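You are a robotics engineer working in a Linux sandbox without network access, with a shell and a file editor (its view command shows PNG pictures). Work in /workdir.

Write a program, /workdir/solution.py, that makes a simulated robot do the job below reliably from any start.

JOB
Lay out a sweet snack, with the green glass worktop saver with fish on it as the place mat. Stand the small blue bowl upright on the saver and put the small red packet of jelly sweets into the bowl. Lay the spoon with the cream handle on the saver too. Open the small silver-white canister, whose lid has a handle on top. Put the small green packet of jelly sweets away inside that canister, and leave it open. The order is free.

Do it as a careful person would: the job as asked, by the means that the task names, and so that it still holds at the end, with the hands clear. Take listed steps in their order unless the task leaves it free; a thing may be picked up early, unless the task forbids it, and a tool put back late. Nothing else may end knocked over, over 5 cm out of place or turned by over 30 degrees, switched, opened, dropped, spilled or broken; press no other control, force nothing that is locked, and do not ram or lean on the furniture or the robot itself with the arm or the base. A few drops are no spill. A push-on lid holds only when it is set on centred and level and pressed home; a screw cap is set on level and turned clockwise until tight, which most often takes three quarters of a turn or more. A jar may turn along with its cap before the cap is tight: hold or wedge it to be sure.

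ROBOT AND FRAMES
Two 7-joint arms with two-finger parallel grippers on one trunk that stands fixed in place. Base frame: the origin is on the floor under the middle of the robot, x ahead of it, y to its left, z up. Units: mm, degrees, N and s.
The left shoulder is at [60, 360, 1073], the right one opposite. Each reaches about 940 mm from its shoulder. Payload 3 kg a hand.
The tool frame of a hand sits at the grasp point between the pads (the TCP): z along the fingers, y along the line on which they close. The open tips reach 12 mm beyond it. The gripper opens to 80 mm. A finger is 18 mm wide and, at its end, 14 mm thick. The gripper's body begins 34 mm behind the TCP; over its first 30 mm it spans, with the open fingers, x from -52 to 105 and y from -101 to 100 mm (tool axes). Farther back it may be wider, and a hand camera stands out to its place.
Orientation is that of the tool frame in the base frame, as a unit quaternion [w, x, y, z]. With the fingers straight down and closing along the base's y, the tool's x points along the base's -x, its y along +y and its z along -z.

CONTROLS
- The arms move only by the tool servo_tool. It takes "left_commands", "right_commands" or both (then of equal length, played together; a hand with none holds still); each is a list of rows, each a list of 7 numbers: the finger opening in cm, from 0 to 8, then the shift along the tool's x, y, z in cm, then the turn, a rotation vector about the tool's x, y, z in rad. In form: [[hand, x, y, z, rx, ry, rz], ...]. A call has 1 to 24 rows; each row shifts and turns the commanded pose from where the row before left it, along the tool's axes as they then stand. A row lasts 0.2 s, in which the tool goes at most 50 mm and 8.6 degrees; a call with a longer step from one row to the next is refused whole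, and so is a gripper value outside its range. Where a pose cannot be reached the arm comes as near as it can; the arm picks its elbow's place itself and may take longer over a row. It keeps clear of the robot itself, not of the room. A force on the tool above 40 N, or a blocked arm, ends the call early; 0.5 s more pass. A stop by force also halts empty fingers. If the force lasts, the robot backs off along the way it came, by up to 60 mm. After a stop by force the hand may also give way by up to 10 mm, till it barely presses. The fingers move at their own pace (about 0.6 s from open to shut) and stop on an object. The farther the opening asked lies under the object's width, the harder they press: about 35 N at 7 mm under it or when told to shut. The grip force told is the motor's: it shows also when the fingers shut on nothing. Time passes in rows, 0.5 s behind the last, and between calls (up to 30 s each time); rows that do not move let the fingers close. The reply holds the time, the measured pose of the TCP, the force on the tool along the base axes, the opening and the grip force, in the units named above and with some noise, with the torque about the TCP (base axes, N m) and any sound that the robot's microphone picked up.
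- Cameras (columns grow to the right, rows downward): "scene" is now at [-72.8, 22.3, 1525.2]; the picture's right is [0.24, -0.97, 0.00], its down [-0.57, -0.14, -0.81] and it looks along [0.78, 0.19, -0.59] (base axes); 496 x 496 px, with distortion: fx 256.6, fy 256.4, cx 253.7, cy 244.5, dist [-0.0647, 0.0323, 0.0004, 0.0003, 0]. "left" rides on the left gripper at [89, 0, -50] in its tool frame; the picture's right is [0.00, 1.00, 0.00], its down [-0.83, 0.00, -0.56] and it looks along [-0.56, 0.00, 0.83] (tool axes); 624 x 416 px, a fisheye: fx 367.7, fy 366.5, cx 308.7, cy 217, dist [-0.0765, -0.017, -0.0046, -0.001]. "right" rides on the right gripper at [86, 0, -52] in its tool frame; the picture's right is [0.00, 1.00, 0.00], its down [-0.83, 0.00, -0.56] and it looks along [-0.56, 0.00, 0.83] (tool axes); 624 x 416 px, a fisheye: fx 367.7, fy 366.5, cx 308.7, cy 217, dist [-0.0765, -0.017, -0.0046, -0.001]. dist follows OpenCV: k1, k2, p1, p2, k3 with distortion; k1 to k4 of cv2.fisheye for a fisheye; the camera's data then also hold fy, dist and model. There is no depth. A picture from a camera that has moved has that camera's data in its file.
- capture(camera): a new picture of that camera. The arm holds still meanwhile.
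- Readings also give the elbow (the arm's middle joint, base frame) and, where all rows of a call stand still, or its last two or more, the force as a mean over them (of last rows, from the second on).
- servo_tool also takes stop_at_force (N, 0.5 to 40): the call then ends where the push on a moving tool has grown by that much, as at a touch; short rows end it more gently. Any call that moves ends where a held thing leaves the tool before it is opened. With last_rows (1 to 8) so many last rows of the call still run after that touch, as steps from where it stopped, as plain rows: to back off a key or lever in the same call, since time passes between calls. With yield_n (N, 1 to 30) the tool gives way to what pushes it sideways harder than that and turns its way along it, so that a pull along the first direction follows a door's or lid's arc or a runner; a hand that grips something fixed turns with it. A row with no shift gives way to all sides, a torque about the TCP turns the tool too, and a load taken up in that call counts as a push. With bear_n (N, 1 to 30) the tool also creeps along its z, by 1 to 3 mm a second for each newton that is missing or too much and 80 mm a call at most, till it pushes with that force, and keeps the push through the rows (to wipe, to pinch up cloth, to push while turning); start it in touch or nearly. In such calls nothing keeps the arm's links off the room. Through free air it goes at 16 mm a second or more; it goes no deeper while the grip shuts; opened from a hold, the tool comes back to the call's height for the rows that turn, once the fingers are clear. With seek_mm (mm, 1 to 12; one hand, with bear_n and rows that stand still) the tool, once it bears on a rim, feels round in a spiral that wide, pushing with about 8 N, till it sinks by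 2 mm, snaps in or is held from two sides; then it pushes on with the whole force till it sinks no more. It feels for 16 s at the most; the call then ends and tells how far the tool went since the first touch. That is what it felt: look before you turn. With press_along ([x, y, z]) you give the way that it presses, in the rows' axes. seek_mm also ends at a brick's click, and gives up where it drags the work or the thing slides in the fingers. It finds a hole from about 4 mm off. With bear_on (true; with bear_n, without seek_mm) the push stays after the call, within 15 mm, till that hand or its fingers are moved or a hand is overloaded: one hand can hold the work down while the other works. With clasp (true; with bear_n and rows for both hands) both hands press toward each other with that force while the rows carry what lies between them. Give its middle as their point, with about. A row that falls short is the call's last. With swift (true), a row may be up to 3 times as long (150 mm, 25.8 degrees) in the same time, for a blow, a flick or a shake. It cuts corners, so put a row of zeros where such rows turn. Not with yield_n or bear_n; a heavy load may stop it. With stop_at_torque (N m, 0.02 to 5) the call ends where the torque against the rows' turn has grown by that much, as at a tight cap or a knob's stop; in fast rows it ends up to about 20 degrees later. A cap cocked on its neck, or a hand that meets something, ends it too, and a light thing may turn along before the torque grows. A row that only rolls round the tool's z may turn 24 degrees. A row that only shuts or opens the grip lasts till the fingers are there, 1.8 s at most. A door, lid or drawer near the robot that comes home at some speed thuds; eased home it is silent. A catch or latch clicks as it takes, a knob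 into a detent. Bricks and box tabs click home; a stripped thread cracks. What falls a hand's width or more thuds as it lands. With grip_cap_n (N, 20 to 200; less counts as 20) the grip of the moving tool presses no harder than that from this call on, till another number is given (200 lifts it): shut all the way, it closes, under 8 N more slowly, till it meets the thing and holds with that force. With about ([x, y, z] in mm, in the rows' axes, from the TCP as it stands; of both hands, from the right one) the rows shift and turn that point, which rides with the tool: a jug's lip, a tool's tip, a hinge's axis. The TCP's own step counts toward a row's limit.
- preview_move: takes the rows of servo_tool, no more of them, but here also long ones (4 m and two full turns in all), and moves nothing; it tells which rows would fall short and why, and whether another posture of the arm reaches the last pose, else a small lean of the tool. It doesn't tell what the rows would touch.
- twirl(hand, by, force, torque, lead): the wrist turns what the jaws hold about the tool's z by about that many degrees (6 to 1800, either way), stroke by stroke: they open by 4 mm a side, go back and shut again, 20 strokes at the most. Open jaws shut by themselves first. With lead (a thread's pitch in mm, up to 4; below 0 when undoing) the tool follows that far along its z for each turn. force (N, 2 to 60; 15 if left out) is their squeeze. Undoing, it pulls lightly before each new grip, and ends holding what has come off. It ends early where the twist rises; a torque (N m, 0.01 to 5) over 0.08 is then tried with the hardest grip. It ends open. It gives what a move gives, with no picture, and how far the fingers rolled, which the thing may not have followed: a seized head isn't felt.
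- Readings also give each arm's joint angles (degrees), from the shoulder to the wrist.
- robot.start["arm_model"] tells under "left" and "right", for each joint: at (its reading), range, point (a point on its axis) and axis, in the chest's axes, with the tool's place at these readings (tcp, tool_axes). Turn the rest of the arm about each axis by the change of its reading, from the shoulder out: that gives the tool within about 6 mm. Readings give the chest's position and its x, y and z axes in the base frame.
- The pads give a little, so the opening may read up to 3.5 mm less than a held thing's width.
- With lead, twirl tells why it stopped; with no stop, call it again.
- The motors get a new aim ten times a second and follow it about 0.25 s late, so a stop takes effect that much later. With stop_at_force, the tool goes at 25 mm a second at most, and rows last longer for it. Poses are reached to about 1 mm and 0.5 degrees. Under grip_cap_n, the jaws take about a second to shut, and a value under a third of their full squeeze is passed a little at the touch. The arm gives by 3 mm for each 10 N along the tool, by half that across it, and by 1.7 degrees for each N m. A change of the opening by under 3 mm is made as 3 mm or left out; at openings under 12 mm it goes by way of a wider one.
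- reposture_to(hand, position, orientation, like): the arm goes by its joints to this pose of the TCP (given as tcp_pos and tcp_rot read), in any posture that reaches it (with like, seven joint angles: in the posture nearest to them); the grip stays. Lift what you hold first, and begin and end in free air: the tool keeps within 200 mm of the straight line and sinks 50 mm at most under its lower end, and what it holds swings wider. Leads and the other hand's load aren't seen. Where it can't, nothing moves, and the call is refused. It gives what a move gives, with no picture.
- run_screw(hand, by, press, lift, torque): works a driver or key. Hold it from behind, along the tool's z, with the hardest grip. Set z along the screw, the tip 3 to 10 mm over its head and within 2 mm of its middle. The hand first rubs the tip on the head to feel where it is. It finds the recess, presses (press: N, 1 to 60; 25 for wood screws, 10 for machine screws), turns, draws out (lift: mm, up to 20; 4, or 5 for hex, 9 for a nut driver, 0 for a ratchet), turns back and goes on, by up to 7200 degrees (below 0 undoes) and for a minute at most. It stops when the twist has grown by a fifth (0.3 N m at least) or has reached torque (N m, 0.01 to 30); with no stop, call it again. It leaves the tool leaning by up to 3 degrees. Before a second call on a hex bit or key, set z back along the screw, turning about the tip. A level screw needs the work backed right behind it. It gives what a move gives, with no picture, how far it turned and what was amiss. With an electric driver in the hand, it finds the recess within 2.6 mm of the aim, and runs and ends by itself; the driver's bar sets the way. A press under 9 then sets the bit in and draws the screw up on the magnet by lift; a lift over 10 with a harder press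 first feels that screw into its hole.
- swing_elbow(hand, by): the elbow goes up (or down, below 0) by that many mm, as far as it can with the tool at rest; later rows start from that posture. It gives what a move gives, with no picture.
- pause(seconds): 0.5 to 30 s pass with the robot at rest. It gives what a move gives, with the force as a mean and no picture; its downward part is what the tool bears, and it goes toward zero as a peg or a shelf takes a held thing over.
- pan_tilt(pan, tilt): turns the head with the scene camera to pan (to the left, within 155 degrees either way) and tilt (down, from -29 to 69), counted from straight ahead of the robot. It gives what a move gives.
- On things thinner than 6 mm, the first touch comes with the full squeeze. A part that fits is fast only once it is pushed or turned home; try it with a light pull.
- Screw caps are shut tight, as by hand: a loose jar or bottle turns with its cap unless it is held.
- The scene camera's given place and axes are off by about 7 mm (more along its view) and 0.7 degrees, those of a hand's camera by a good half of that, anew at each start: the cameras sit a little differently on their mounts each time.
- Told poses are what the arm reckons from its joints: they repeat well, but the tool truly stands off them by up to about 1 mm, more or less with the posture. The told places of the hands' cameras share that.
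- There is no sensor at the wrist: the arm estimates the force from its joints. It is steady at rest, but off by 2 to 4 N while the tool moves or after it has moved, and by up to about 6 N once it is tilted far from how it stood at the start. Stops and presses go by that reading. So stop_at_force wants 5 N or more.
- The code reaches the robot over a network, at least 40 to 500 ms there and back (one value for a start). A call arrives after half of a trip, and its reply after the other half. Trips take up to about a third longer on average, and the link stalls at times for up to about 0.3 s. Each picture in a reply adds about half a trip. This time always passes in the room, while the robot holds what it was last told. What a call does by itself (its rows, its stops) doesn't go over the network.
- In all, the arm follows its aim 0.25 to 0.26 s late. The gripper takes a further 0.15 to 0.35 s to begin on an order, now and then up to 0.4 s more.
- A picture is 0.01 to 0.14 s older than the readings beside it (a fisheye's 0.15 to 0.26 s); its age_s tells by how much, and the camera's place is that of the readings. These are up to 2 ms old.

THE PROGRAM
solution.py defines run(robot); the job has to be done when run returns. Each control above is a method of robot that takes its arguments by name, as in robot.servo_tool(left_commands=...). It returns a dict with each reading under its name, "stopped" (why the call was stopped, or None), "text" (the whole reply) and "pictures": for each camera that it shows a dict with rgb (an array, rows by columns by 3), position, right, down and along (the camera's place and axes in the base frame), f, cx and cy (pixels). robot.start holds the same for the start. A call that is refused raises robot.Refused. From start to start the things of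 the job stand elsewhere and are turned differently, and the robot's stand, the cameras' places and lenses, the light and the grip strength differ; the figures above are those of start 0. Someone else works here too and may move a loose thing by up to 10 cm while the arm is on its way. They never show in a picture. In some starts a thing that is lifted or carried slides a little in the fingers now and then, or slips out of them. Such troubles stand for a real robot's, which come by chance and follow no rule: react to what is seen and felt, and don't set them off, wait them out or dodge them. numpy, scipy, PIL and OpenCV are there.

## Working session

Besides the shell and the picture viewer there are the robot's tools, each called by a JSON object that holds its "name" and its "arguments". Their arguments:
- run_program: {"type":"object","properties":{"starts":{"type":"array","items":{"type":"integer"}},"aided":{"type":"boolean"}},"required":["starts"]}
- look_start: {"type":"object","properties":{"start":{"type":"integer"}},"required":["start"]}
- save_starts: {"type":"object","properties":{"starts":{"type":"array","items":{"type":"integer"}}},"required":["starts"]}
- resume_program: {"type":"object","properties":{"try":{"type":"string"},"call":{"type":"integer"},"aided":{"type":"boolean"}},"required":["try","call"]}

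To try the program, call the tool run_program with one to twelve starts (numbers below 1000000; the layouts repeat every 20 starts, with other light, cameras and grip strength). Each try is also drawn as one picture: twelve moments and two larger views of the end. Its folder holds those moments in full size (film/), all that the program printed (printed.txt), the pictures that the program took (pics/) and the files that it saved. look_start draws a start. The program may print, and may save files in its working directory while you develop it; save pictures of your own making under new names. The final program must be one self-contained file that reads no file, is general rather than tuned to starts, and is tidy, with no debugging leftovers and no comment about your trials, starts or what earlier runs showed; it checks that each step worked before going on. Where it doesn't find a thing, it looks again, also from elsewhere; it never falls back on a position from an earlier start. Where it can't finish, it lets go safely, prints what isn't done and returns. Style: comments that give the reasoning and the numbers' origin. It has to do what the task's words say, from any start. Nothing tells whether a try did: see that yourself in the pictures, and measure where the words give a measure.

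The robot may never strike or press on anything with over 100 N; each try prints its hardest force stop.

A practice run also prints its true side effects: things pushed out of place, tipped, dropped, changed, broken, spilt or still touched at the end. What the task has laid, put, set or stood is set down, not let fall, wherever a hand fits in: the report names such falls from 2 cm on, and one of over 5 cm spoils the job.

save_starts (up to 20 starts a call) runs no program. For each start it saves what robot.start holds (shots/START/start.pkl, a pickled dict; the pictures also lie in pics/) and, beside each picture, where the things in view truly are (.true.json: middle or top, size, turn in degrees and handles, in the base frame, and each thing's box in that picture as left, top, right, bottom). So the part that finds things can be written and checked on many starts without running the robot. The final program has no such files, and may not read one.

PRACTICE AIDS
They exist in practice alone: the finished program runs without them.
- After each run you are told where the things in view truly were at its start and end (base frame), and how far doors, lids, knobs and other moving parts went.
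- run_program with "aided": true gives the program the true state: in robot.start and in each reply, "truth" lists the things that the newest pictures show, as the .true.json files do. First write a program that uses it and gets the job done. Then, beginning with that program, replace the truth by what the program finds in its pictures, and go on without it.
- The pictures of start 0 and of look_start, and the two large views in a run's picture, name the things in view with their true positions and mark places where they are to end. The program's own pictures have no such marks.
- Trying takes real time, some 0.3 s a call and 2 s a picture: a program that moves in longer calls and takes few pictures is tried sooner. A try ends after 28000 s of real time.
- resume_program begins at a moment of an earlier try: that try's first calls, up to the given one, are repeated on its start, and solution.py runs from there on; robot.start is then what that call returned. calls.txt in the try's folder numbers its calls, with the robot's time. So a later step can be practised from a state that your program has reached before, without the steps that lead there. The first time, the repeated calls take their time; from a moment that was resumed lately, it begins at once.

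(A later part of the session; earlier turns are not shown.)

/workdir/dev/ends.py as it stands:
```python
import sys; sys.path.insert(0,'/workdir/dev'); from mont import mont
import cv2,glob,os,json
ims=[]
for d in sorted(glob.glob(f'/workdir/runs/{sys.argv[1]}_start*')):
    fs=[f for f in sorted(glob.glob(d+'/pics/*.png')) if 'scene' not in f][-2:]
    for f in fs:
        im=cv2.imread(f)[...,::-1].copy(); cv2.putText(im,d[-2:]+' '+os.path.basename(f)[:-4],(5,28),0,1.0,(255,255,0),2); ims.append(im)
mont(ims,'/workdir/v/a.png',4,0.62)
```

View /workdir/v/a.png

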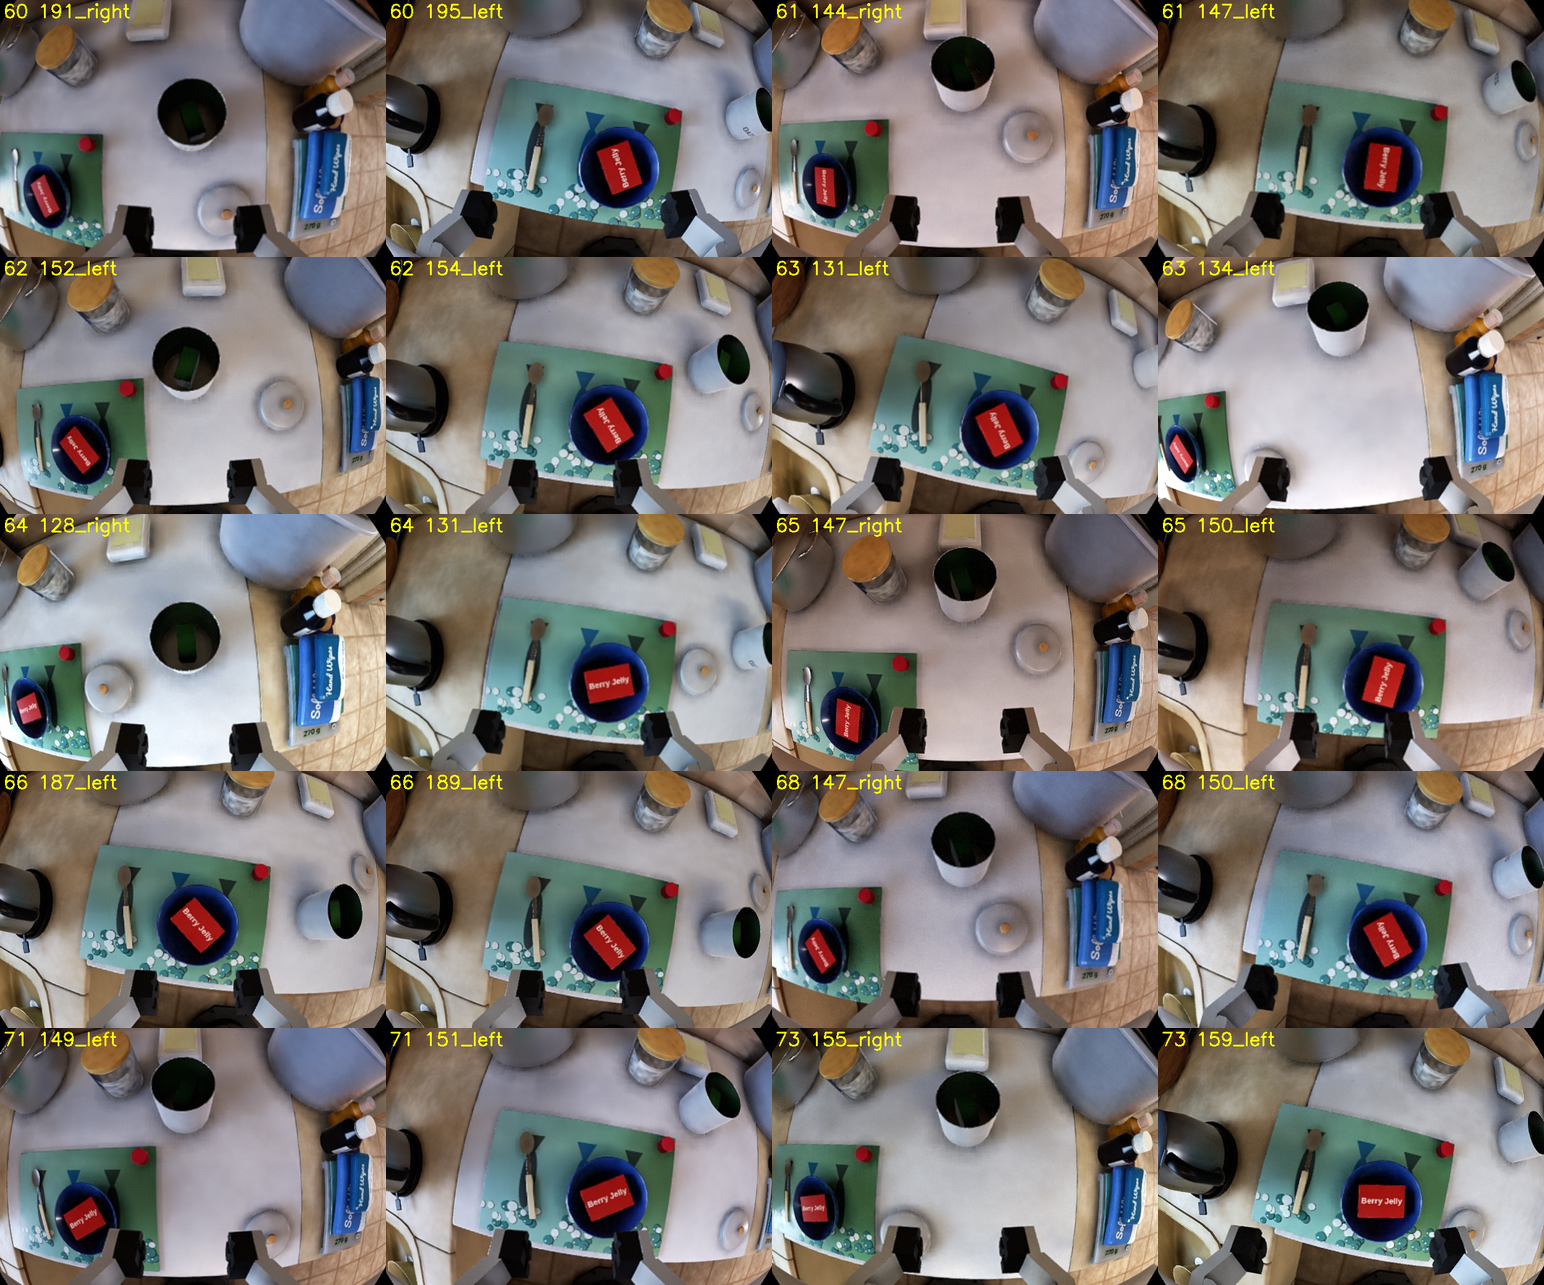

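{"name": "run_program", "arguments": {"starts": [67,69,70,72,74,75,76,77,78,79], "aided": false}}

```text
start 67: the program ran to its end; ended at 303 s after 132 calls; force stops 0; side effects: none; picture: runs/017_start67/film.png
truly, at the start (base frame, mm): cereal bowl middle [905.0, 253.0, 938.0], turned 0.0 degrees; glass worktop saver middle [690.0, 248.0, 913.0], turned 0.0 degrees; jelly packet middle [713.0, -47.0, 925.0], turned 93.0 degrees; dessert spoon middle [573.0, -77.0, 914.0], turned 79.0 degrees; canister middle [811.0, -184.0, 977.0], turned 115.0 degrees; jelly packet middle [688.0, -228.0, 925.0], turned 87.0 degrees; lid middle [811.0, -184.0, 1053.0], turned 115.0 degrees; wipes pack middle [725.0, -405.0, 994.0]; wipes pack middle [700.0, -400.0, 964.0]; medicine bottle cap middle [833.0, -366.0, 1068.0], turned -50.0 degrees; kitchen scale tare button middle [582.0, -452.0, 938.0], slid to -0.0 (shut 0.0, open 3.0); kitchen scale middle [670.0, -407.0, 929.0], turned 0.0 degrees; medicine bottle middle [833.0, -366.0, 996.0], turned -50.0 degrees
truly, at the end (base frame, mm): cereal bowl middle [668.0, 194.0, 944.0], turned 2.0 degrees; glass worktop saver middle [690.0, 248.0, 913.0], turned 0.0 degrees; jelly packet middle [667.0, 194.0, 953.0], turned 90.0 degrees; dessert spoon middle [688.0, 351.0, 920.0], turned 0.0 degrees; canister middle [811.0, -183.0, 977.0], turned 115.0 degrees; jelly packet middle [810.0, -183.0, 956.0], turned 151.0 degrees; kettle lid middle [650.0, 742.0, 1135.0], turned to -0.0 degrees (shut 0.0, open 82.0); kitchen scale tare button middle [582.0, -452.0, 938.0], slid to -0.0 (shut 0.0, open 3.0); wipes pack middle [725.0, -405.0, 994.0]; wipes pack middle [700.0, -400.0, 964.0];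 medicine bottle cap middle [833.0, -366.0, 1068.0], turned -50.0 degrees; kitchen scale middle [670.0, -407.0, 929.0], turned 0.0 degrees; electric kettle middle [645.0, 718.0, 1028.0], turned -100.0 degrees; kettle switch middle [541.0, 705.0, 948.0], turned to 0.0 degrees (shut 0.0, open 14.0); medicine bottle middle [833.0, -366.0, 996.0], turned -50.0 degrees
truly, parts that move: kitchen scale tare button slides from 0 (shut) to 3 (open) mm: -0 at the start, -0 to -0 on the way, -0 at the end; kettle lid turns from 0 (shut) to 82 (open) degrees: -0 at the start, -0 to -0 on the way, -0 at the end; kettle switch turns from 0 (shut) to 14 (open) degrees: 0 at the start, 0 to 0 on the way, 0 at the end; end cupboard top drawer slides from 0 (shut) to 380 (open) mm: 0 at the start, 0 to 0 on the way, 0 at the end; dishwasher program dial turns from 0 (shut) to 240 (open) degrees: 0 at the start, 0 to 0 on the way, 0 at the end
Setback: the left hand did not get hold of the spoon.
The snack is laid out and the green packet is in the open canister.

start 69: the program ran to its end; ended at 330 s after 131 calls; force stops 0; side effects: none; picture: runs/017_start69/film.png
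truly, at the start (base frame, mm): cereal bowl middle [905.0, 315.0, 938.0], turned 0.0 degrees; glass worktop saver middle [654.0, 315.0, 913.0], turned 4.0 degrees; jelly packet middle [789.0, -112.0, 925.0], turned 94.0 degrees; dessert spoon middle [620.0, -85.0, 914.0], turned -9.0 degrees; canister middle [762.0, 39.0, 977.0], turned -179.0 degrees; jelly packet middle [597.0, -264.0, 925.0], turned -142.0 degrees; lid middle [762.0, 39.0, 1053.0], turned -179.0 degrees
truly, at the end (base frame, mm): cereal bowl middle [634.0, 267.0, 944.0], turned 50.0 degrees; glass worktop saver middle [654.0, 315.0, 913.0], turned 4.0 degrees; jelly packet middle [634.0, 268.0, 952.0], turned 40.0 degrees; dessert spoon middle [645.0, 420.0, 920.0], turned 4.0 degrees; canister middle [762.0, 39.0, 977.0], turned -179.0 degrees; jelly packet middle [756.0, 43.0, 956.0], turned 11.0 degrees; kettle lid middle [650.0, 692.0, 1135.0], turned to -0.0 degrees (shut 0.0, open 82.0); kitchen scale tare button middle [582.0, -502.0, 938.0], slid to -0.0 (shut 0.0, open 3.0); wipes pack middle [725.0, -455.0, 994.0]; wipes pack middle [700.0, -450.0, 964.0]; electric kettle middle [645.0, 668.0, 1028.0], turned -100.0 degrees; medicine bottle cap middle [833.0, -416.0, 1068.0], turned -50.0 degrees; kettle switch middle [541.0, 655.0, 948.0], turned to 0.0 degrees (shut 0.0, open 14.0); kitchen scale middle [670.0, -457.0, 929.0], turned 0.0 degrees; medicine bottle middle [833.0, -416.0, 996.0], turned -50.0 degrees; kettle base middle [650.0, 695.0, 921.0], turned -100.0 degrees
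truly, parts that move: kettle lid turns from 0 (shut) to 82 (open) degrees: -0 at the start, -0 to -0 on the way, -0 at the end; kettle switch turns from 0 (shut) to 14 (open) degrees: 0 at the start, 0 to 0 on the way, 0 at the end; kitchen scale tare button slides from 0 (shut) to 3 (open) mm: -0 at the start, -0 to -0 on the way, -0 at the end; dishwasher program dial turns from 0 (shut) to 240 (open) degrees: 0 at the start, 0 to 0 on the way, 0 at the end; end cupboard top drawer slides from 0 (shut) to 380 (open) mm: 0 at the start, 0 to 0 on the way, 0 at the end; kitchen roll turns from 0 (shut) to 360 (open) degrees: 0 at the start, 0 to 0 on the way, 0 at the end
Setback: the bowl slipped out of the left hand.
Setback: the green packet slipped out of the left hand.
The snack is laid out and the green packet is in the open canister.

start 70: the program ran to its end; ended at 241 s after 117 calls; force stops 0; side effects: none; picture: runs/017_start70/film.png
truly, at the start (base frame, mm): cereal bowl middle [905.0, 279.0, 938.0], turned 0.0 degrees; glass worktop saver middle [690.0, 274.0, 913.0], turned 0.0 degrees; jelly packet middle [661.0, -213.0, 925.0], turned -114.0 degrees; dessert spoon middle [607.0, 1.0, 914.0], turned 4.0 degrees; canister middle [840.0, -43.0, 977.0], turned -129.0 degrees; jelly packet middle [837.0, -167.0, 925.0], turned 173.0 degrees; medicine bottle cap middle [833.0, -416.0, 1068.0], turned -50.0 degrees; lid middle [840.0, -43.0, 1053.0], turned -129.0 degrees; wipes pack middle [725.0, -455.0, 994.0]; wipes pack middle [700.0, -450.0, 964.0]; medicine bottle middle [833.0, -416.0, 996.0], turned -50.0 degrees; kitchen scale middle [670.0, -457.0, 929.0], turned 0.0 degrees; kitchen scale tare button middle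 [582.0, -502.0, 938.0], slid to -0.0 (shut 0.0, open 3.0); kettle lid middle [650.0, 692.0, 1135.0], turned to -0.0 degrees (shut 0.0, open 82.0)
truly, at the end (base frame, mm): cereal bowl middle [668.0, 212.0, 944.0], turned -1.0 degrees; glass worktop saver middle [690.0, 274.0, 913.0], turned 0.0 degrees; jelly packet middle [668.0, 212.0, 952.0], turned 40.0 degrees; dessert spoon middle [688.0, 373.0, 920.0], turned 0.0 degrees; canister middle [840.0, -44.0, 977.0], turned -129.0 degrees; jelly packet middle [842.0, -43.0, 956.0], turned -94.0 degrees; kettle lid middle [650.0, 692.0, 1135.0], turned to -0.0 degrees (shut 0.0, open 82.0); kitchen scale tare button middle [582.0, -502.0, 938.0], slid to -0.0 (shut 0.0, open 3.0); wipes pack middle [725.0, -455.0, 994.0]; wipes pack middle [700.0, -450.0, 964.0]; electric kettle middle [645.0, 668.0, 1028.0], turned -100.0 degrees; medicine bottle cap middle [833.0, -416.0, 1068.0], turned -50.0 degrees; kettle switch middle [541.0, 655.0, 948.0], turned to 0.0 degrees (shut 0.0, open 14.0); kitchen scale middle [670.0, -457.0, 929.0], turned 0.0 degrees; medicine bottle middle [833.0, -416.0, 996.0], turned -50.0 degrees; kettle base middle [650.0, 695.0, 921.0], turned -100.0 degrees
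truly, parts that move: kitchen scale tare button slides from 0 (shut) to 3 (open) mm: -0 at the start, -0 to -0 on the way, -0 at the end; kettle lid turns from 0 (shut) to 82 (open) degrees: -0 at the start, -0 to -0 on the way, -0 at the end; kettle switch turns from 0 (shut) to 14 (open) degrees: 0 at the start, 0 to 0 on the way, 0 at the end; dishwasher program dial turns from 0 (shut) to 240 (open) degrees: 0 at the start, 0 to 0 on the way, 0 at the end; end cupboard top drawer slides from 0 (shut) to 380 (open) mm: 0 at the start, 0 to 0 on the way, 0 at the end; kitchen roll turns from 0 (shut) to 360 (open) degrees: 0 at the start, 0 to 0 on the way, 0 at the end
Setback: the left hand did not get hold of the spoon.
The snack is laid out and the green packet is in the open canister.

start 72: the program ran to its end; ended at 396 s after 173 calls; force stops 0; side effects: none; picture: runs/017_start72/film.png
truly, at the start (base frame, mm): cereal bowl middle [905.0, 292.0, 938.0], turned 0.0 degrees; glass worktop saver middle [690.0, 287.0, 913.0], turned 0.0 degrees; jelly packet middle [630.0, -202.0, 925.0], turned -131.0 degrees; dessert spoon middle [620.0, -46.0, 914.0], turned 153.0 degrees; canister middle [814.0, -60.0, 977.0], turned -7.0 degrees; jelly packet middle [814.0, -184.0, 925.0], turned 115.0 degrees; medicine bottle cap middle [833.0, -316.0, 1068.0], turned -50.0 degrees; lid middle [814.0, -60.0, 1053.0], turned -7.0 degrees; wipes pack middle [725.0, -355.0, 994.0]; wipes pack middle [700.0, -350.0, 964.0]; kitchen scale tare button middle [582.0, -402.0, 938.0], slid to -0.0 (shut 0.0, open 3.0); kitchen scale middle [670.0, -357.0, 929.0], turned 0.0 degrees; medicine bottle middle [833.0, -316.0, 996.0], turned -50.0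 degrees
truly, at the end (base frame, mm): cereal bowl middle [674.0, 230.0, 944.0], turned 18.0 degrees; glass worktop saver middle [690.0, 287.0, 913.0], turned 0.0 degrees; jelly packet middle [674.0, 230.0, 951.0], turned -130.0 degrees; dessert spoon middle [695.0, 390.0, 920.0], turned 0.0 degrees; canister middle [814.0, -59.0, 977.0], turned -7.0 degrees; jelly packet middle [817.0, -58.0, 956.0], turned 8.0 degrees; kitchen scale tare button middle [582.0, -402.0, 938.0], slid to -0.0 (shut 0.0, open 3.0); wipes pack middle [725.0, -355.0, 994.0]; kettle lid middle [650.0, 792.0, 1135.0], turned to -0.0 degrees (shut 0.0, open 82.0); wipes pack middle [700.0, -350.0, 964.0]; kitchen scale middle [670.0, -357.0, 929.0], turned 0.0 degrees; medicine bottle cap middle [833.0, -316.0, 1068.0], turned -50.0 degrees; electric kettle middle [645.0, 768.0, 1028.0], turned -100.0 degrees; kettle switch middle [541.0, 755.0, 948.0], turned to 0.0 degrees (shut 0.0, open 14.0)
truly, parts that move: kitchen scale tare button slides from 0 (shut) to 3 (open) mm: -0 at the start, -0 to -0 on the way, -0 at the end; kettle lid turns from 0 (shut) to 82 (open) degrees: -0 at the start, -0 to -0 on the way, -0 at the end; kettle switch turns from 0 (shut) to 14 (open) degrees: 0 at the start, 0 to 0 on the way, 0 at the end; end cupboard top drawer slides from 0 (shut) to 380 (open) mm: 0 at the start, 0 to 0 on the way, 0 at the end; dishwasher program dial turns from 0 (shut) to 240 (open) degrees: 0 at the start, 0 to 0 on the way, 0 at the end
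Setback: the bowl slipped out of the left hand.
Setback: the left hand did not get hold of the bowl.
Setback: the red packet slipped out of the right hand.
Setback: the red packet slipped out of the right hand.
Setback: the red packet slipped out of the right hand.
The snack is laid out and the green packet is in the open canister.

start 74: the program ran to its end; ended at 293 s after 134 calls; force stops 0; side effects: none; picture: runs/017_start74/film.png
truly, at the start (base frame, mm): cereal bowl middle [905.0, 309.0, 938.0], turned 0.0 degrees; glass worktop saver middle [690.0, 304.0, 913.0], turned 0.0 degrees; jelly packet middle [850.0, -107.0, 925.0], turned -166.0 degrees; dessert spoon middle [582.0, -47.0, 914.0], turned 95.0 degrees; canister middle [804.0, 6.0, 977.0], turned 4.0 degrees; jelly packet middle [720.0, -123.0, 925.0], turned -144.0 degrees; medicine bottle cap middle [833.0, -316.0, 1068.0], turned -50.0 degrees; wipes pack middle [725.0, -355.0, 994.0]; lid middle [804.0, 6.0, 1053.0], turned 4.0 degrees; wipes pack middle [700.0, -350.0, 964.0]; kitchen scale tare button middle [582.0, -402.0, 938.0], slid to -0.0 (shut 0.0, open 3.0); kitchen scale middle [670.0, -357.0, 929.0], turned 0.0 degrees; medicine bottle middle [833.0, -316.0, 996.0], turned -50.0 degrees
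truly, at the end (base frame, mm): cereal bowl middle [668.0, 255.0, 944.0], turned 18.0 degrees; glass worktop saver middle [690.0, 304.0, 913.0], turned 0.0 degrees; jelly packet middle [668.0, 255.0, 953.0], turned -180.0 degrees; dessert spoon middle [688.0, 410.0, 920.0], turned 15.0 degrees; canister middle [804.0, 8.0, 977.0], turned 4.0 degrees; jelly packet middle [803.0, 8.0, 956.0], turned 43.0 degrees; kitchen scale tare button middle [582.0, -402.0, 938.0], slid to -0.0 (shut 0.0, open 3.0); wipes pack middle [725.0, -355.0, 994.0]; kettle lid middle [650.0, 792.0, 1135.0], turned to -0.0 degrees (shut 0.0, open 82.0); wipes pack middle [700.0, -350.0, 964.0]; kitchen scale middle [670.0, -357.0, 929.0], turned 0.0 degrees; medicine bottle cap middle [833.0, -316.0, 1068.0], turned -50.0 degrees; electric kettle middle [645.0, 768.0, 1028.0], turned -100.0 degrees; kettle switch middle [541.0, 755.0, 948.0], turned to 0.0 degrees (shut 0.0, open 14.0)
truly, parts that move: kitchen scale tare button slides from 0 (shut) to 3 (open) mm: -0 at the start, -0 to -0 on the way, -0 at the end; kettle lid turns from 0 (shut) to 82 (open) degrees: -0 at the start, -0 to -0 on the way, -0 at the end; kettle switch turns from 0 (shut) to 14 (open) degrees: 0 at the start, 0 to 0 on the way, 0 at the end; end cupboard top drawer slides from 0 (shut) to 380 (open) mm: 0 at the start, 0 to 0 on the way, 0 at the end; dishwasher program dial turns from 0 (shut) to 240 (open) degrees: 0 at the start, 0 to 0 on the way, 0 at the end
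The snack is laid out and the green packet is in the open canister.

start 75: the program ran to its end; ended at 303 s after 142 calls; force stops 0; side effects: none; picture: runs/017_start75/film.png
truly, at the start (base frame, mm): cereal bowl middle [905.0, 397.0, 938.0], turned 0.0 degrees; glass worktop saver middle [644.0, 423.0, 913.0], turned 2.0 degrees; jelly packet middle [782.0, -78.0, 925.0], turned -102.0 degrees; dessert spoon middle [599.0, 102.0, 914.0], turned 90.0 degrees; canister middle [871.0, 71.0, 977.0], turned -90.0 degrees; jelly packet middle [783.0, -192.0, 925.0], turned -143.0 degrees; bottle top middle [760.0, 257.0, 931.0], turned 2.0 degrees
truly, at the end (base frame, mm): cereal bowl middle [622.0, 368.0, 944.0], turned 52.0 degrees; glass worktop saver middle [644.0, 423.0, 913.0], turned 2.0 degrees; jelly packet middle [622.0, 369.0, 952.0], turned -100.0 degrees; dessert spoon middle [638.0, 525.0, 920.0], turned 17.0 degrees; canister middle [869.0, 71.0, 977.0], turned -89.0 degrees; jelly packet middle [869.0, 70.0, 956.0], turned -67.0 degrees; kitchen scale tare button middle [582.0, -402.0, 938.0], slid to -0.0 (shut 0.0, open 3.0); wipes pack middle [725.0, -355.0, 994.0]; kettle lid middle [650.0, 792.0, 1135.0], turned to -0.0 degrees (shut 0.0, open 82.0); wipes pack middle [700.0, -350.0, 964.0]; kitchen scale middle [670.0, -357.0, 929.0], turned 0.0 degrees; medicine bottle cap middle [833.0, -316.0, 1068.0], turned -50.0 degrees; electric kettle middle [645.0, 768.0, 1028.0], turned -100.0 degrees; kettle switch middle [541.0, 755.0, 948.0], turned to 0.0 degrees (shut 0.0, open 14.0)
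truly, parts that move: kettle lid turns from 0 (shut) to 82 (open) degrees: -0 at the start, -0 to -0 on the way, -0 at the end; kettle switch turns from 0 (shut) to 14 (open) degrees: 0 at the start, 0 to 0 on the way, 0 at the end; kitchen scale tare button slides from 0 (shut) to 3 (open) mm: -0 at the start, -0 to -0 on the way, -0 at the end; dishwasher program dial turns from 0 (shut) to 240 (open) degrees: 0 at the start, 0 to 0 on the way, 0 at the end; end cupboard top drawer slides from 0 (shut) to 380 (open) mm: 0 at the start, 0 to 0 on the way, 0 at the end; kitchen roll turns from 0 (shut) to 360 (open) degrees: 0 at the start, 0 to 0 on the way, 0 at the end
The snack is laid out and the green packet is in the open canister.

start 76: the program ran to its end; ended at 384 s after 148 calls; force stops 0; side effects: none; picture: runs/017_start76/film.png
truly, at the start (base frame, mm): cereal bowl middle [955.0, 317.0, 938.0], turned 0.0 degrees; glass worktop saver middle [740.0, 312.0, 913.0], turned 0.0 degrees; jelly packet middle [741.0, -284.0, 925.0], turned 168.0 degrees; dessert spoon middle [717.0, 4.0, 914.0], turned -118.0 degrees; canister middle [809.0, -166.0, 977.0], turned 93.0 degrees; jelly packet middle [628.0, -171.0, 925.0], turned -147.0 degrees
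truly, at the end (base frame, mm): cereal bowl middle [718.0, 256.0, 944.0], turned 1.0 degrees; glass worktop saver middle [740.0, 312.0, 913.0], turned 0.0 degrees; jelly packet middle [719.0, 255.0, 951.0], turned -180.0 degrees; dessert spoon middle [741.0, 412.0, 920.0], turned 0.0 degrees; canister middle [809.0, -165.0, 977.0], turned 93.0 degrees; jelly packet middle [801.0, -165.0, 956.0], turned 134.0 degrees; kettle lid middle [700.0, 692.0, 1135.0], turned to -0.0 degrees (shut 0.0, open 82.0); kitchen scale tare button middle [632.0, -502.0, 938.0], slid to -0.0 (shut 0.0, open 3.0); wipes pack middle [775.0, -455.0, 994.0]; electric kettle middle [695.0, 668.0, 1028.0], turned -100.0 degrees; kettle switch middle [591.0, 655.0, 948.0], turned to 0.0 degrees (shut 0.0, open 14.0); wipes pack middle [750.0, -450.0, 964.0]; kitchen scale middle [720.0, -457.0, 929.0], turned 0.0 degrees; medicine bottle cap middle [883.0, -416.0, 1068.0], turned -50.0 degrees
truly, parts that move: kettle lid turns from 0 (shut) to 82 (open) degrees: -0 at the start, -0 to -0 on the way, -0 at the end; kettle switch turns from 0 (shut) to 14 (open) degrees: 0 at the start, 0 to 0 on the way, 0 at the end; kitchen scale tare button slides from 0 (shut) to 3 (open) mm: -0 at the start, -0 to -0 on the way, -0 at the end; dishwasher program dial turns from 0 (shut) to 240 (open) degrees: 0 at the start, 0 to 0 on the way, 0 at the end; end cupboard top drawer slides from 0 (shut) to 380 (open) mm: 0 at the start, 0 to 0 on the way, 0 at the end
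Setback: the spoon slipped out of the left hand.
Setback: the green packet slipped out of the right hand.
The snack is laid out and the green packet is in the open canister.

start 77: the program ran to its end; ended at 387 s after 170 calls; force stops 0; side effects: none; picture: runs/017_start77/film.png
truly, at the start (base frame, mm): cereal bowl middle [858.0, 290.0, 938.0], turned 0.0 degrees; glass worktop saver middle [643.0, 285.0, 913.0], turned 0.0 degrees; jelly packet middle [625.0, -265.0, 925.0], turned 43.0 degrees; dessert spoon middle [553.0, -5.0, 914.0], turned 90.0 degrees; canister middle [763.0, -77.0, 977.0], turned -176.0 degrees; jelly packet middle [761.0, -205.0, 925.0], turned -16.0 degrees; lid middle [763.0, -77.0, 1053.0], turned -176.0 degrees
truly, at the end (base frame, mm): cereal bowl middle [624.0, 226.0, 944.0], turned 38.0 degrees; glass worktop saver middle [643.0, 285.0, 913.0], turned 0.0 degrees; jelly packet middle [624.0, 226.0, 952.0], turned -170.0 degrees; dessert spoon middle [644.0, 382.0, 920.0], turned 15.0 degrees; canister middle [763.0, -77.0, 977.0], turned -176.0 degrees; jelly packet middle [759.0, -78.0, 956.0], turned 26.0 degrees; kettle lid middle [650.0, 742.0, 1135.0], turned to -0.0 degrees (shut 0.0, open 82.0); kitchen scale tare button middle [582.0, -452.0, 938.0], slid to -0.0 (shut 0.0, open 3.0); wipes pack middle [725.0, -405.0, 994.0]; wipes pack middle [700.0, -400.0, 964.0]; kitchen scale middle [670.0, -407.0, 929.0], turned 0.0 degrees; medicine bottle cap middle [833.0, -366.0, 1068.0], turned -50.0 degrees; electric kettle middle [645.0, 718.0, 1028.0], turned -100.0 degrees; kettle switch middle [541.0, 705.0, 948.0], turned to 0.0 degrees (shut 0.0, open 14.0); medicine bottle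 middle [833.0, -366.0, 996.0], turned -50.0 degrees
truly, parts that move: kettle lid turns from 0 (shut) to 82 (open) degrees: -0 at the start, -0 to -0 on the way, -0 at the end; kettle switch turns from 0 (shut) to 14 (open) degrees: 0 at the start, 0 to 0 on the way, 0 at the end; kitchen scale tare button slides from 0 (shut) to 3 (open) mm: -0 at the start, -0 to -0 on the way, -0 at the end; dishwasher program dial turns from 0 (shut) to 240 (open) degrees: 0 at the start, 0 to 0 on the way, 0 at the end; end cupboard top drawer slides from 0 (shut) to 380 (open) mm: 0 at the start, 0 to 0 on the way, 0 at the end
Setback: the left hand did not get hold of the spoon.
Setback: the red packet slipped out of the right hand.
Setback: the green packet slipped out of the right hand.
Setback: the lid slipped out of the right hand.
Setback: the green packet slipped out of the right hand.
Setback: the green packet slipped out of the right hand.
The snack is laid out and the green packet is in the open canister.

start 78: the program ran to its end; ended at 272 s after 119 calls; force stops 0; side effects: none; picture: runs/017_start78/film.png
truly, at the start (base frame, mm): cereal bowl middle [905.0, 332.0, 938.0], turned 0.0 degrees; glass worktop saver middle [690.0, 327.0, 913.0], turned 0.0 degrees; jelly packet middle [743.0, 25.0, 925.0], turned -94.0 degrees; dessert spoon middle [599.0, 37.0, 914.0], turned 90.0 degrees; canister middle [850.0, -28.0, 977.0], turned -9.0 degrees; jelly packet middle [634.0, -180.0, 925.0], turned 23.0 degrees; kettle lid middle [650.0, 742.0, 1135.0], turned to -0.0 degrees (shut 0.0, open 82.0)
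truly, at the end (base frame, mm): cereal bowl middle [671.0, 274.0, 944.0], turned 21.0 degrees; glass worktop saver middle [690.0, 327.0, 913.0], turned 0.0 degrees; jelly packet middle [672.0, 273.0, 953.0], turned -100.0 degrees; dessert spoon middle [685.0, 431.0, 920.0], turned 15.0 degrees; canister middle [850.0, -26.0, 977.0], turned -9.0 degrees; jelly packet middle [851.0, -26.0, 956.0], turned -167.0 degrees; kettle lid middle [650.0, 742.0, 1135.0], turned to -0.0 degrees (shut 0.0, open 82.0); kitchen scale tare button middle [582.0, -452.0, 938.0], slid to -0.0 (shut 0.0, open 3.0); wipes pack middle [725.0, -405.0, 994.0]; wipes pack middle [700.0, -400.0, 964.0]; kitchen scale middle [670.0, -407.0, 929.0], turned 0.0 degrees; medicine bottle cap middle [833.0, -366.0, 1068.0], turned -50.0 degrees; electric kettle middle [645.0, 718.0, 1028.0], turned -100.0 degrees; kettle switch middle [541.0, 705.0, 948.0], turned to 0.0 degrees (shut 0.0, open 14.0); medicine bottle middle [833.0, -366.0, 996.0], turned -50.0 degrees
truly, parts that move: kettle lid turns from 0 (shut) to 82 (open) degrees: -0 at the start, -0 to -0 on the way, -0 at the end; kettle switch turns from 0 (shut) to 14 (open) degrees: 0 at the start, 0 to 0 on the way, 0 at the end; kitchen scale tare button slides from 0 (shut) to 3 (open) mm: -0 at the start, -0 to -0 on the way, -0 at the end; dishwasher program dial turns from 0 (shut) to 240 (open) degrees: 0 at the start, 0 to 0 on the way, 0 at the end; end cupboard top drawer slides from 0 (shut) to 380 (open) mm: 0 at the start, 0 to 0 on the way, 0 at the end
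Setback: there is no room for the red packet.
The snack is laid out and the green packet is in the open canister.

start 79: the program ran to its end; ended at 296 s after 124 calls; force stops 0; side effects: none; picture: runs/017_start79/film.png
truly, at the start (base frame, mm): cereal bowl middle [905.0, 335.0, 938.0], turned 0.0 degrees; glass worktop saver middle [690.0, 330.0, 913.0], turned 0.0 degrees; jelly packet middle [601.0, -235.0, 925.0], turned -114.0 degrees; dessert spoon middle [633.0, 96.0, 914.0], turned 4.0 degrees; canister middle [855.0, 14.0, 977.0], turned 162.0 degrees; jelly packet middle [768.0, -114.0, 925.0], turned 33.0 degrees; kettle lid middle [650.0, 742.0, 1135.0], turned to -0.0 degrees (shut 0.0, open 82.0); bottle top middle [800.0, 160.0, 931.0], turned 0.0 degrees
truly, at the end (base frame, mm): cereal bowl middle [667.0, 272.0, 944.0], turned 17.0 degrees; glass worktop saver middle [690.0, 330.0, 913.0], turned 0.0 degrees; jelly packet middle [667.0, 272.0, 953.0], turned -110.0 degrees; dessert spoon middle [693.0, 431.0, 920.0], turned 180.0 degrees; canister middle [853.0, 13.0, 977.0], turned 163.0 degrees; jelly packet middle [855.0, 12.0, 956.0], turned 7.0 degrees; kettle lid middle [650.0, 742.0, 1135.0], turned to -0.0 degrees (shut 0.0, open 82.0); kitchen scale tare button middle [582.0, -452.0, 938.0], slid to -0.0 (shut 0.0, open 3.0); wipes pack middle [725.0, -405.0, 994.0]; wipes pack middle [700.0, -400.0, 964.0]; kitchen scale middle [670.0, -407.0, 929.0], turned 0.0 degrees; medicine bottle cap middle [833.0, -366.0, 1068.0], turned -50.0 degrees; electric kettle middle [645.0, 718.0, 1028.0], turned -100.0 degrees; kettle switch middle [541.0, 705.0, 948.0], turned to 0.0 degrees (shut 0.0,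 open 14.0); medicine bottle middle [833.0, -366.0, 996.0], turned -50.0 degrees
truly, parts that move: kettle lid turns from 0 (shut) to 82 (open) degrees: -0 at the start, -0 to -0 on the way, -0 at the end; kettle switch turns from 0 (shut) to 14 (open) degrees: 0 at the start, 0 to 0 on the way, 0 at the end; kitchen scale tare button slides from 0 (shut) to 3 (open) mm: -0 at the start, -0 to -0 on the way, -0 at the end; dishwasher program dial turns from 0 (shut) to 240 (open) degrees: 0 at the start, 0 to 0 on the way, 0 at the end; end cupboard top drawer slides from 0 (shut) to 380 (open) mm: 0 at the start, 0 to 0 on the way, 0 at the end
The snack is laid out and the green packet is in the open canister.
```

```bash
cd /workdir && python3 dev/ends.py 017; for d in runs/016_* runs/017_*; do echo "$d slips $(grep -c slipped $d/printed.txt) missed $(grep -c 'did not get hold' $d/printed.txt) other $(grep Setback $d/printed.txt | grep -vc -E 'slipped|did not get hold')"; done; cat runs/016_*/printed.txt runs/017_*/printed.txt | sort | uniq -c; cmp solution.py runs/017_start79/solution.py && cmp solution.py runs/016_start60/solution.py && echo same; grep -n -i -E "open\(|pickle|truth|\.json|start [0-9]|trial|debug|run [0-9]" solution.py
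```

```text
runs/016_start60 slips 2 missed 1 other 0
runs/016_start61 slips 0 missed 0 other 0
runs/016_start62 slips 2 missed 0 other 0
runs/016_start63 slips 0 missed 0 other 0
runs/016_start64 slips 0 missed 0 other 0
runs/016_start65 slips 1 missed 0 other 0
runs/016_start66 slips 0 missed 1 other 1
runs/016_start68 slips 0 missed 0 other 0
runs/016_start71 slips 0 missed 0 other 0
runs/016_start73 slips 2 missed 0 other 0
runs/017_start67 slips 0 missed 1 other 0
runs/017_start69 slips 2 missed 0 other 0
runs/017_start70 slips 0 missed 1 other 0
runs/017_start72 slips 4 missed 1 other 0
runs/017_start74 slips 0 missed 0 other 0
runs/017_start75 slips 0 missed 0 other 0
runs/017_start76 slips 2 missed 0 other 0
runs/017_start77 slips 5 missed 1 other 0
runs/017_start78 slips 0 missed 0 other 1
runs/017_start79 slips 0 missed 0 other 0
      2 Setback: the bowl slipped out of the left hand.
      1 Setback: the green packet slipped out of the left hand.
      6 Setback: the green packet slipped out of the right hand.
      2 Setback: the left hand did not get hold of the bowl.
      3 Setback: the left hand did not get hold of the spoon.
      1 Setback: the lid slipped out of the right hand.
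      1 Setback: the red packet slipped out of the left hand.
      6 Setback: the red packet slipped out of the right hand.
      1 Setback: the right hand did not get hold of the red packet.
      3 Setback: the spoon slipped out of the left hand.
      1 Setback: there is no handy place for the red packet.
      1 Setback: there is no room for the red packet.
     20 The snack is laid out and the green packet is in the open canister.
same
587:def is_open(things):
685:    lidless = "canister" in found or is_open(things)          # the knob alone would not tell its height
1226:        if "canister" in found and "lid" not in found and not is_open(self.things):
1447:        elif not is_open(self.things):
```

View /workdir/v/a.png

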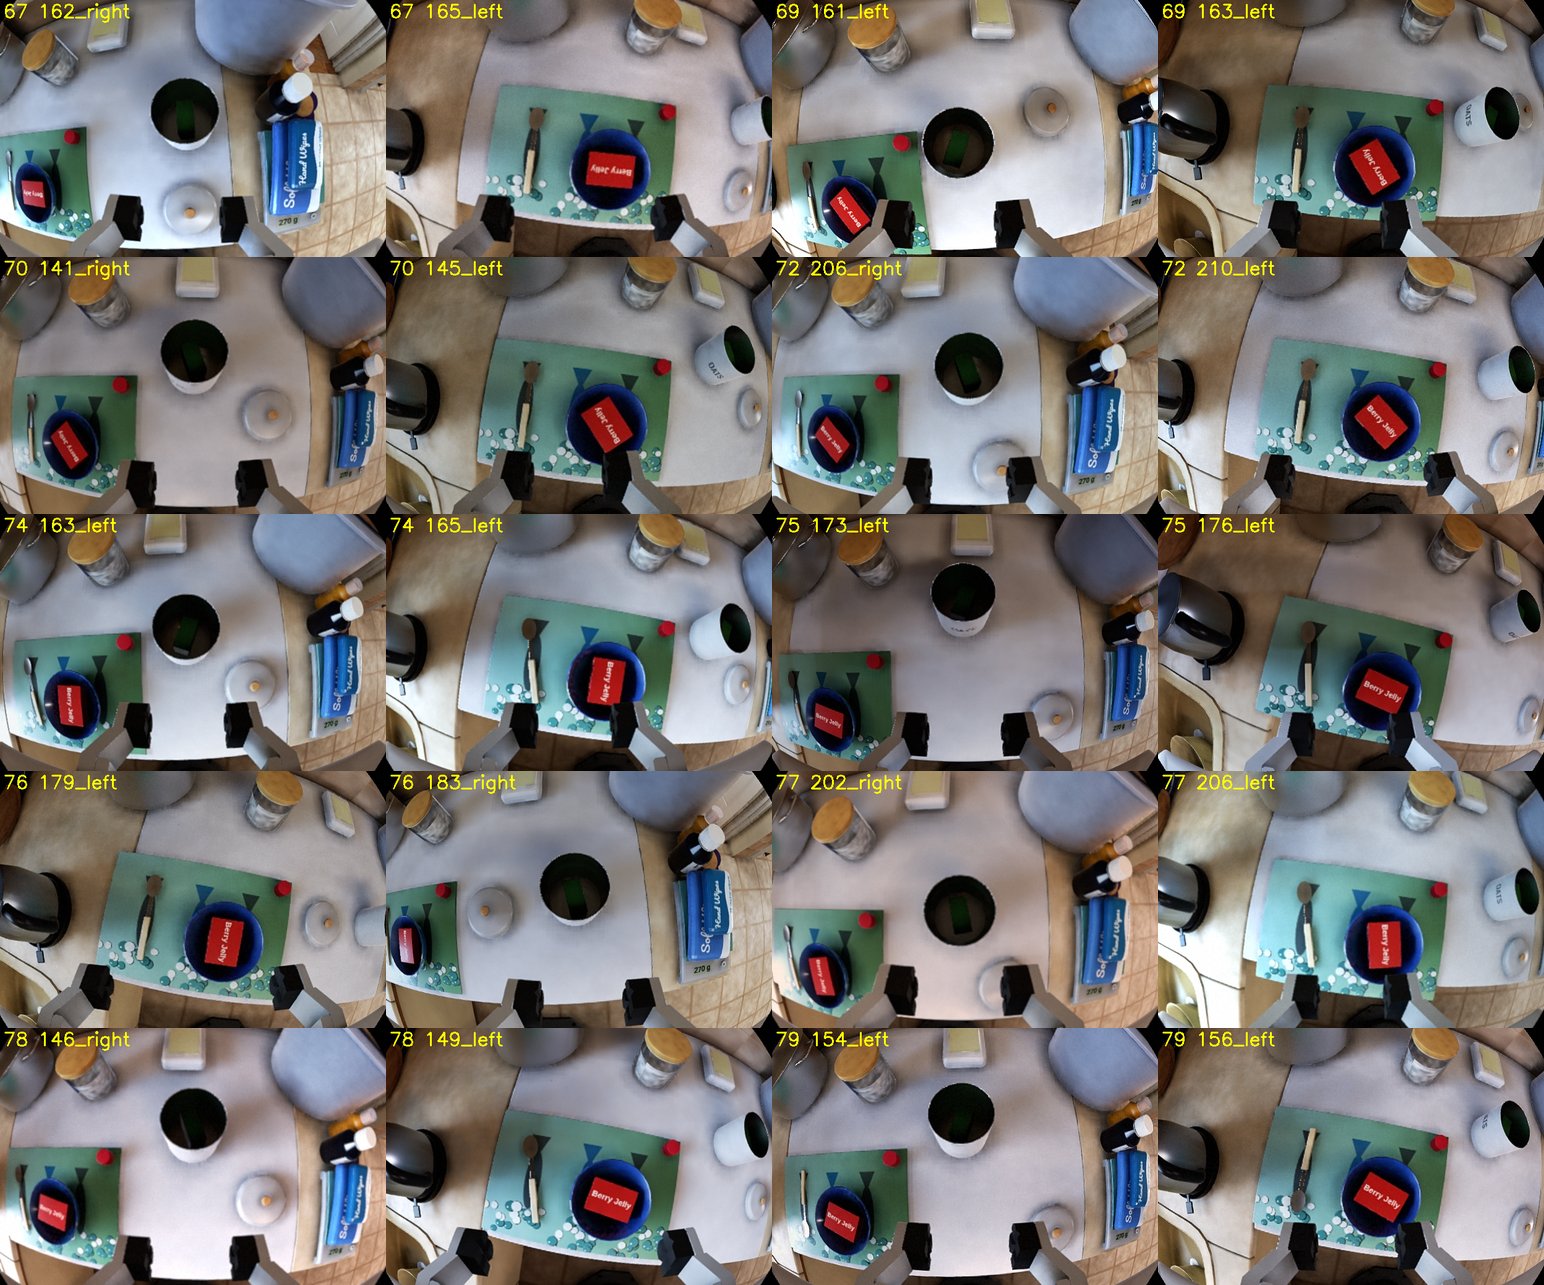

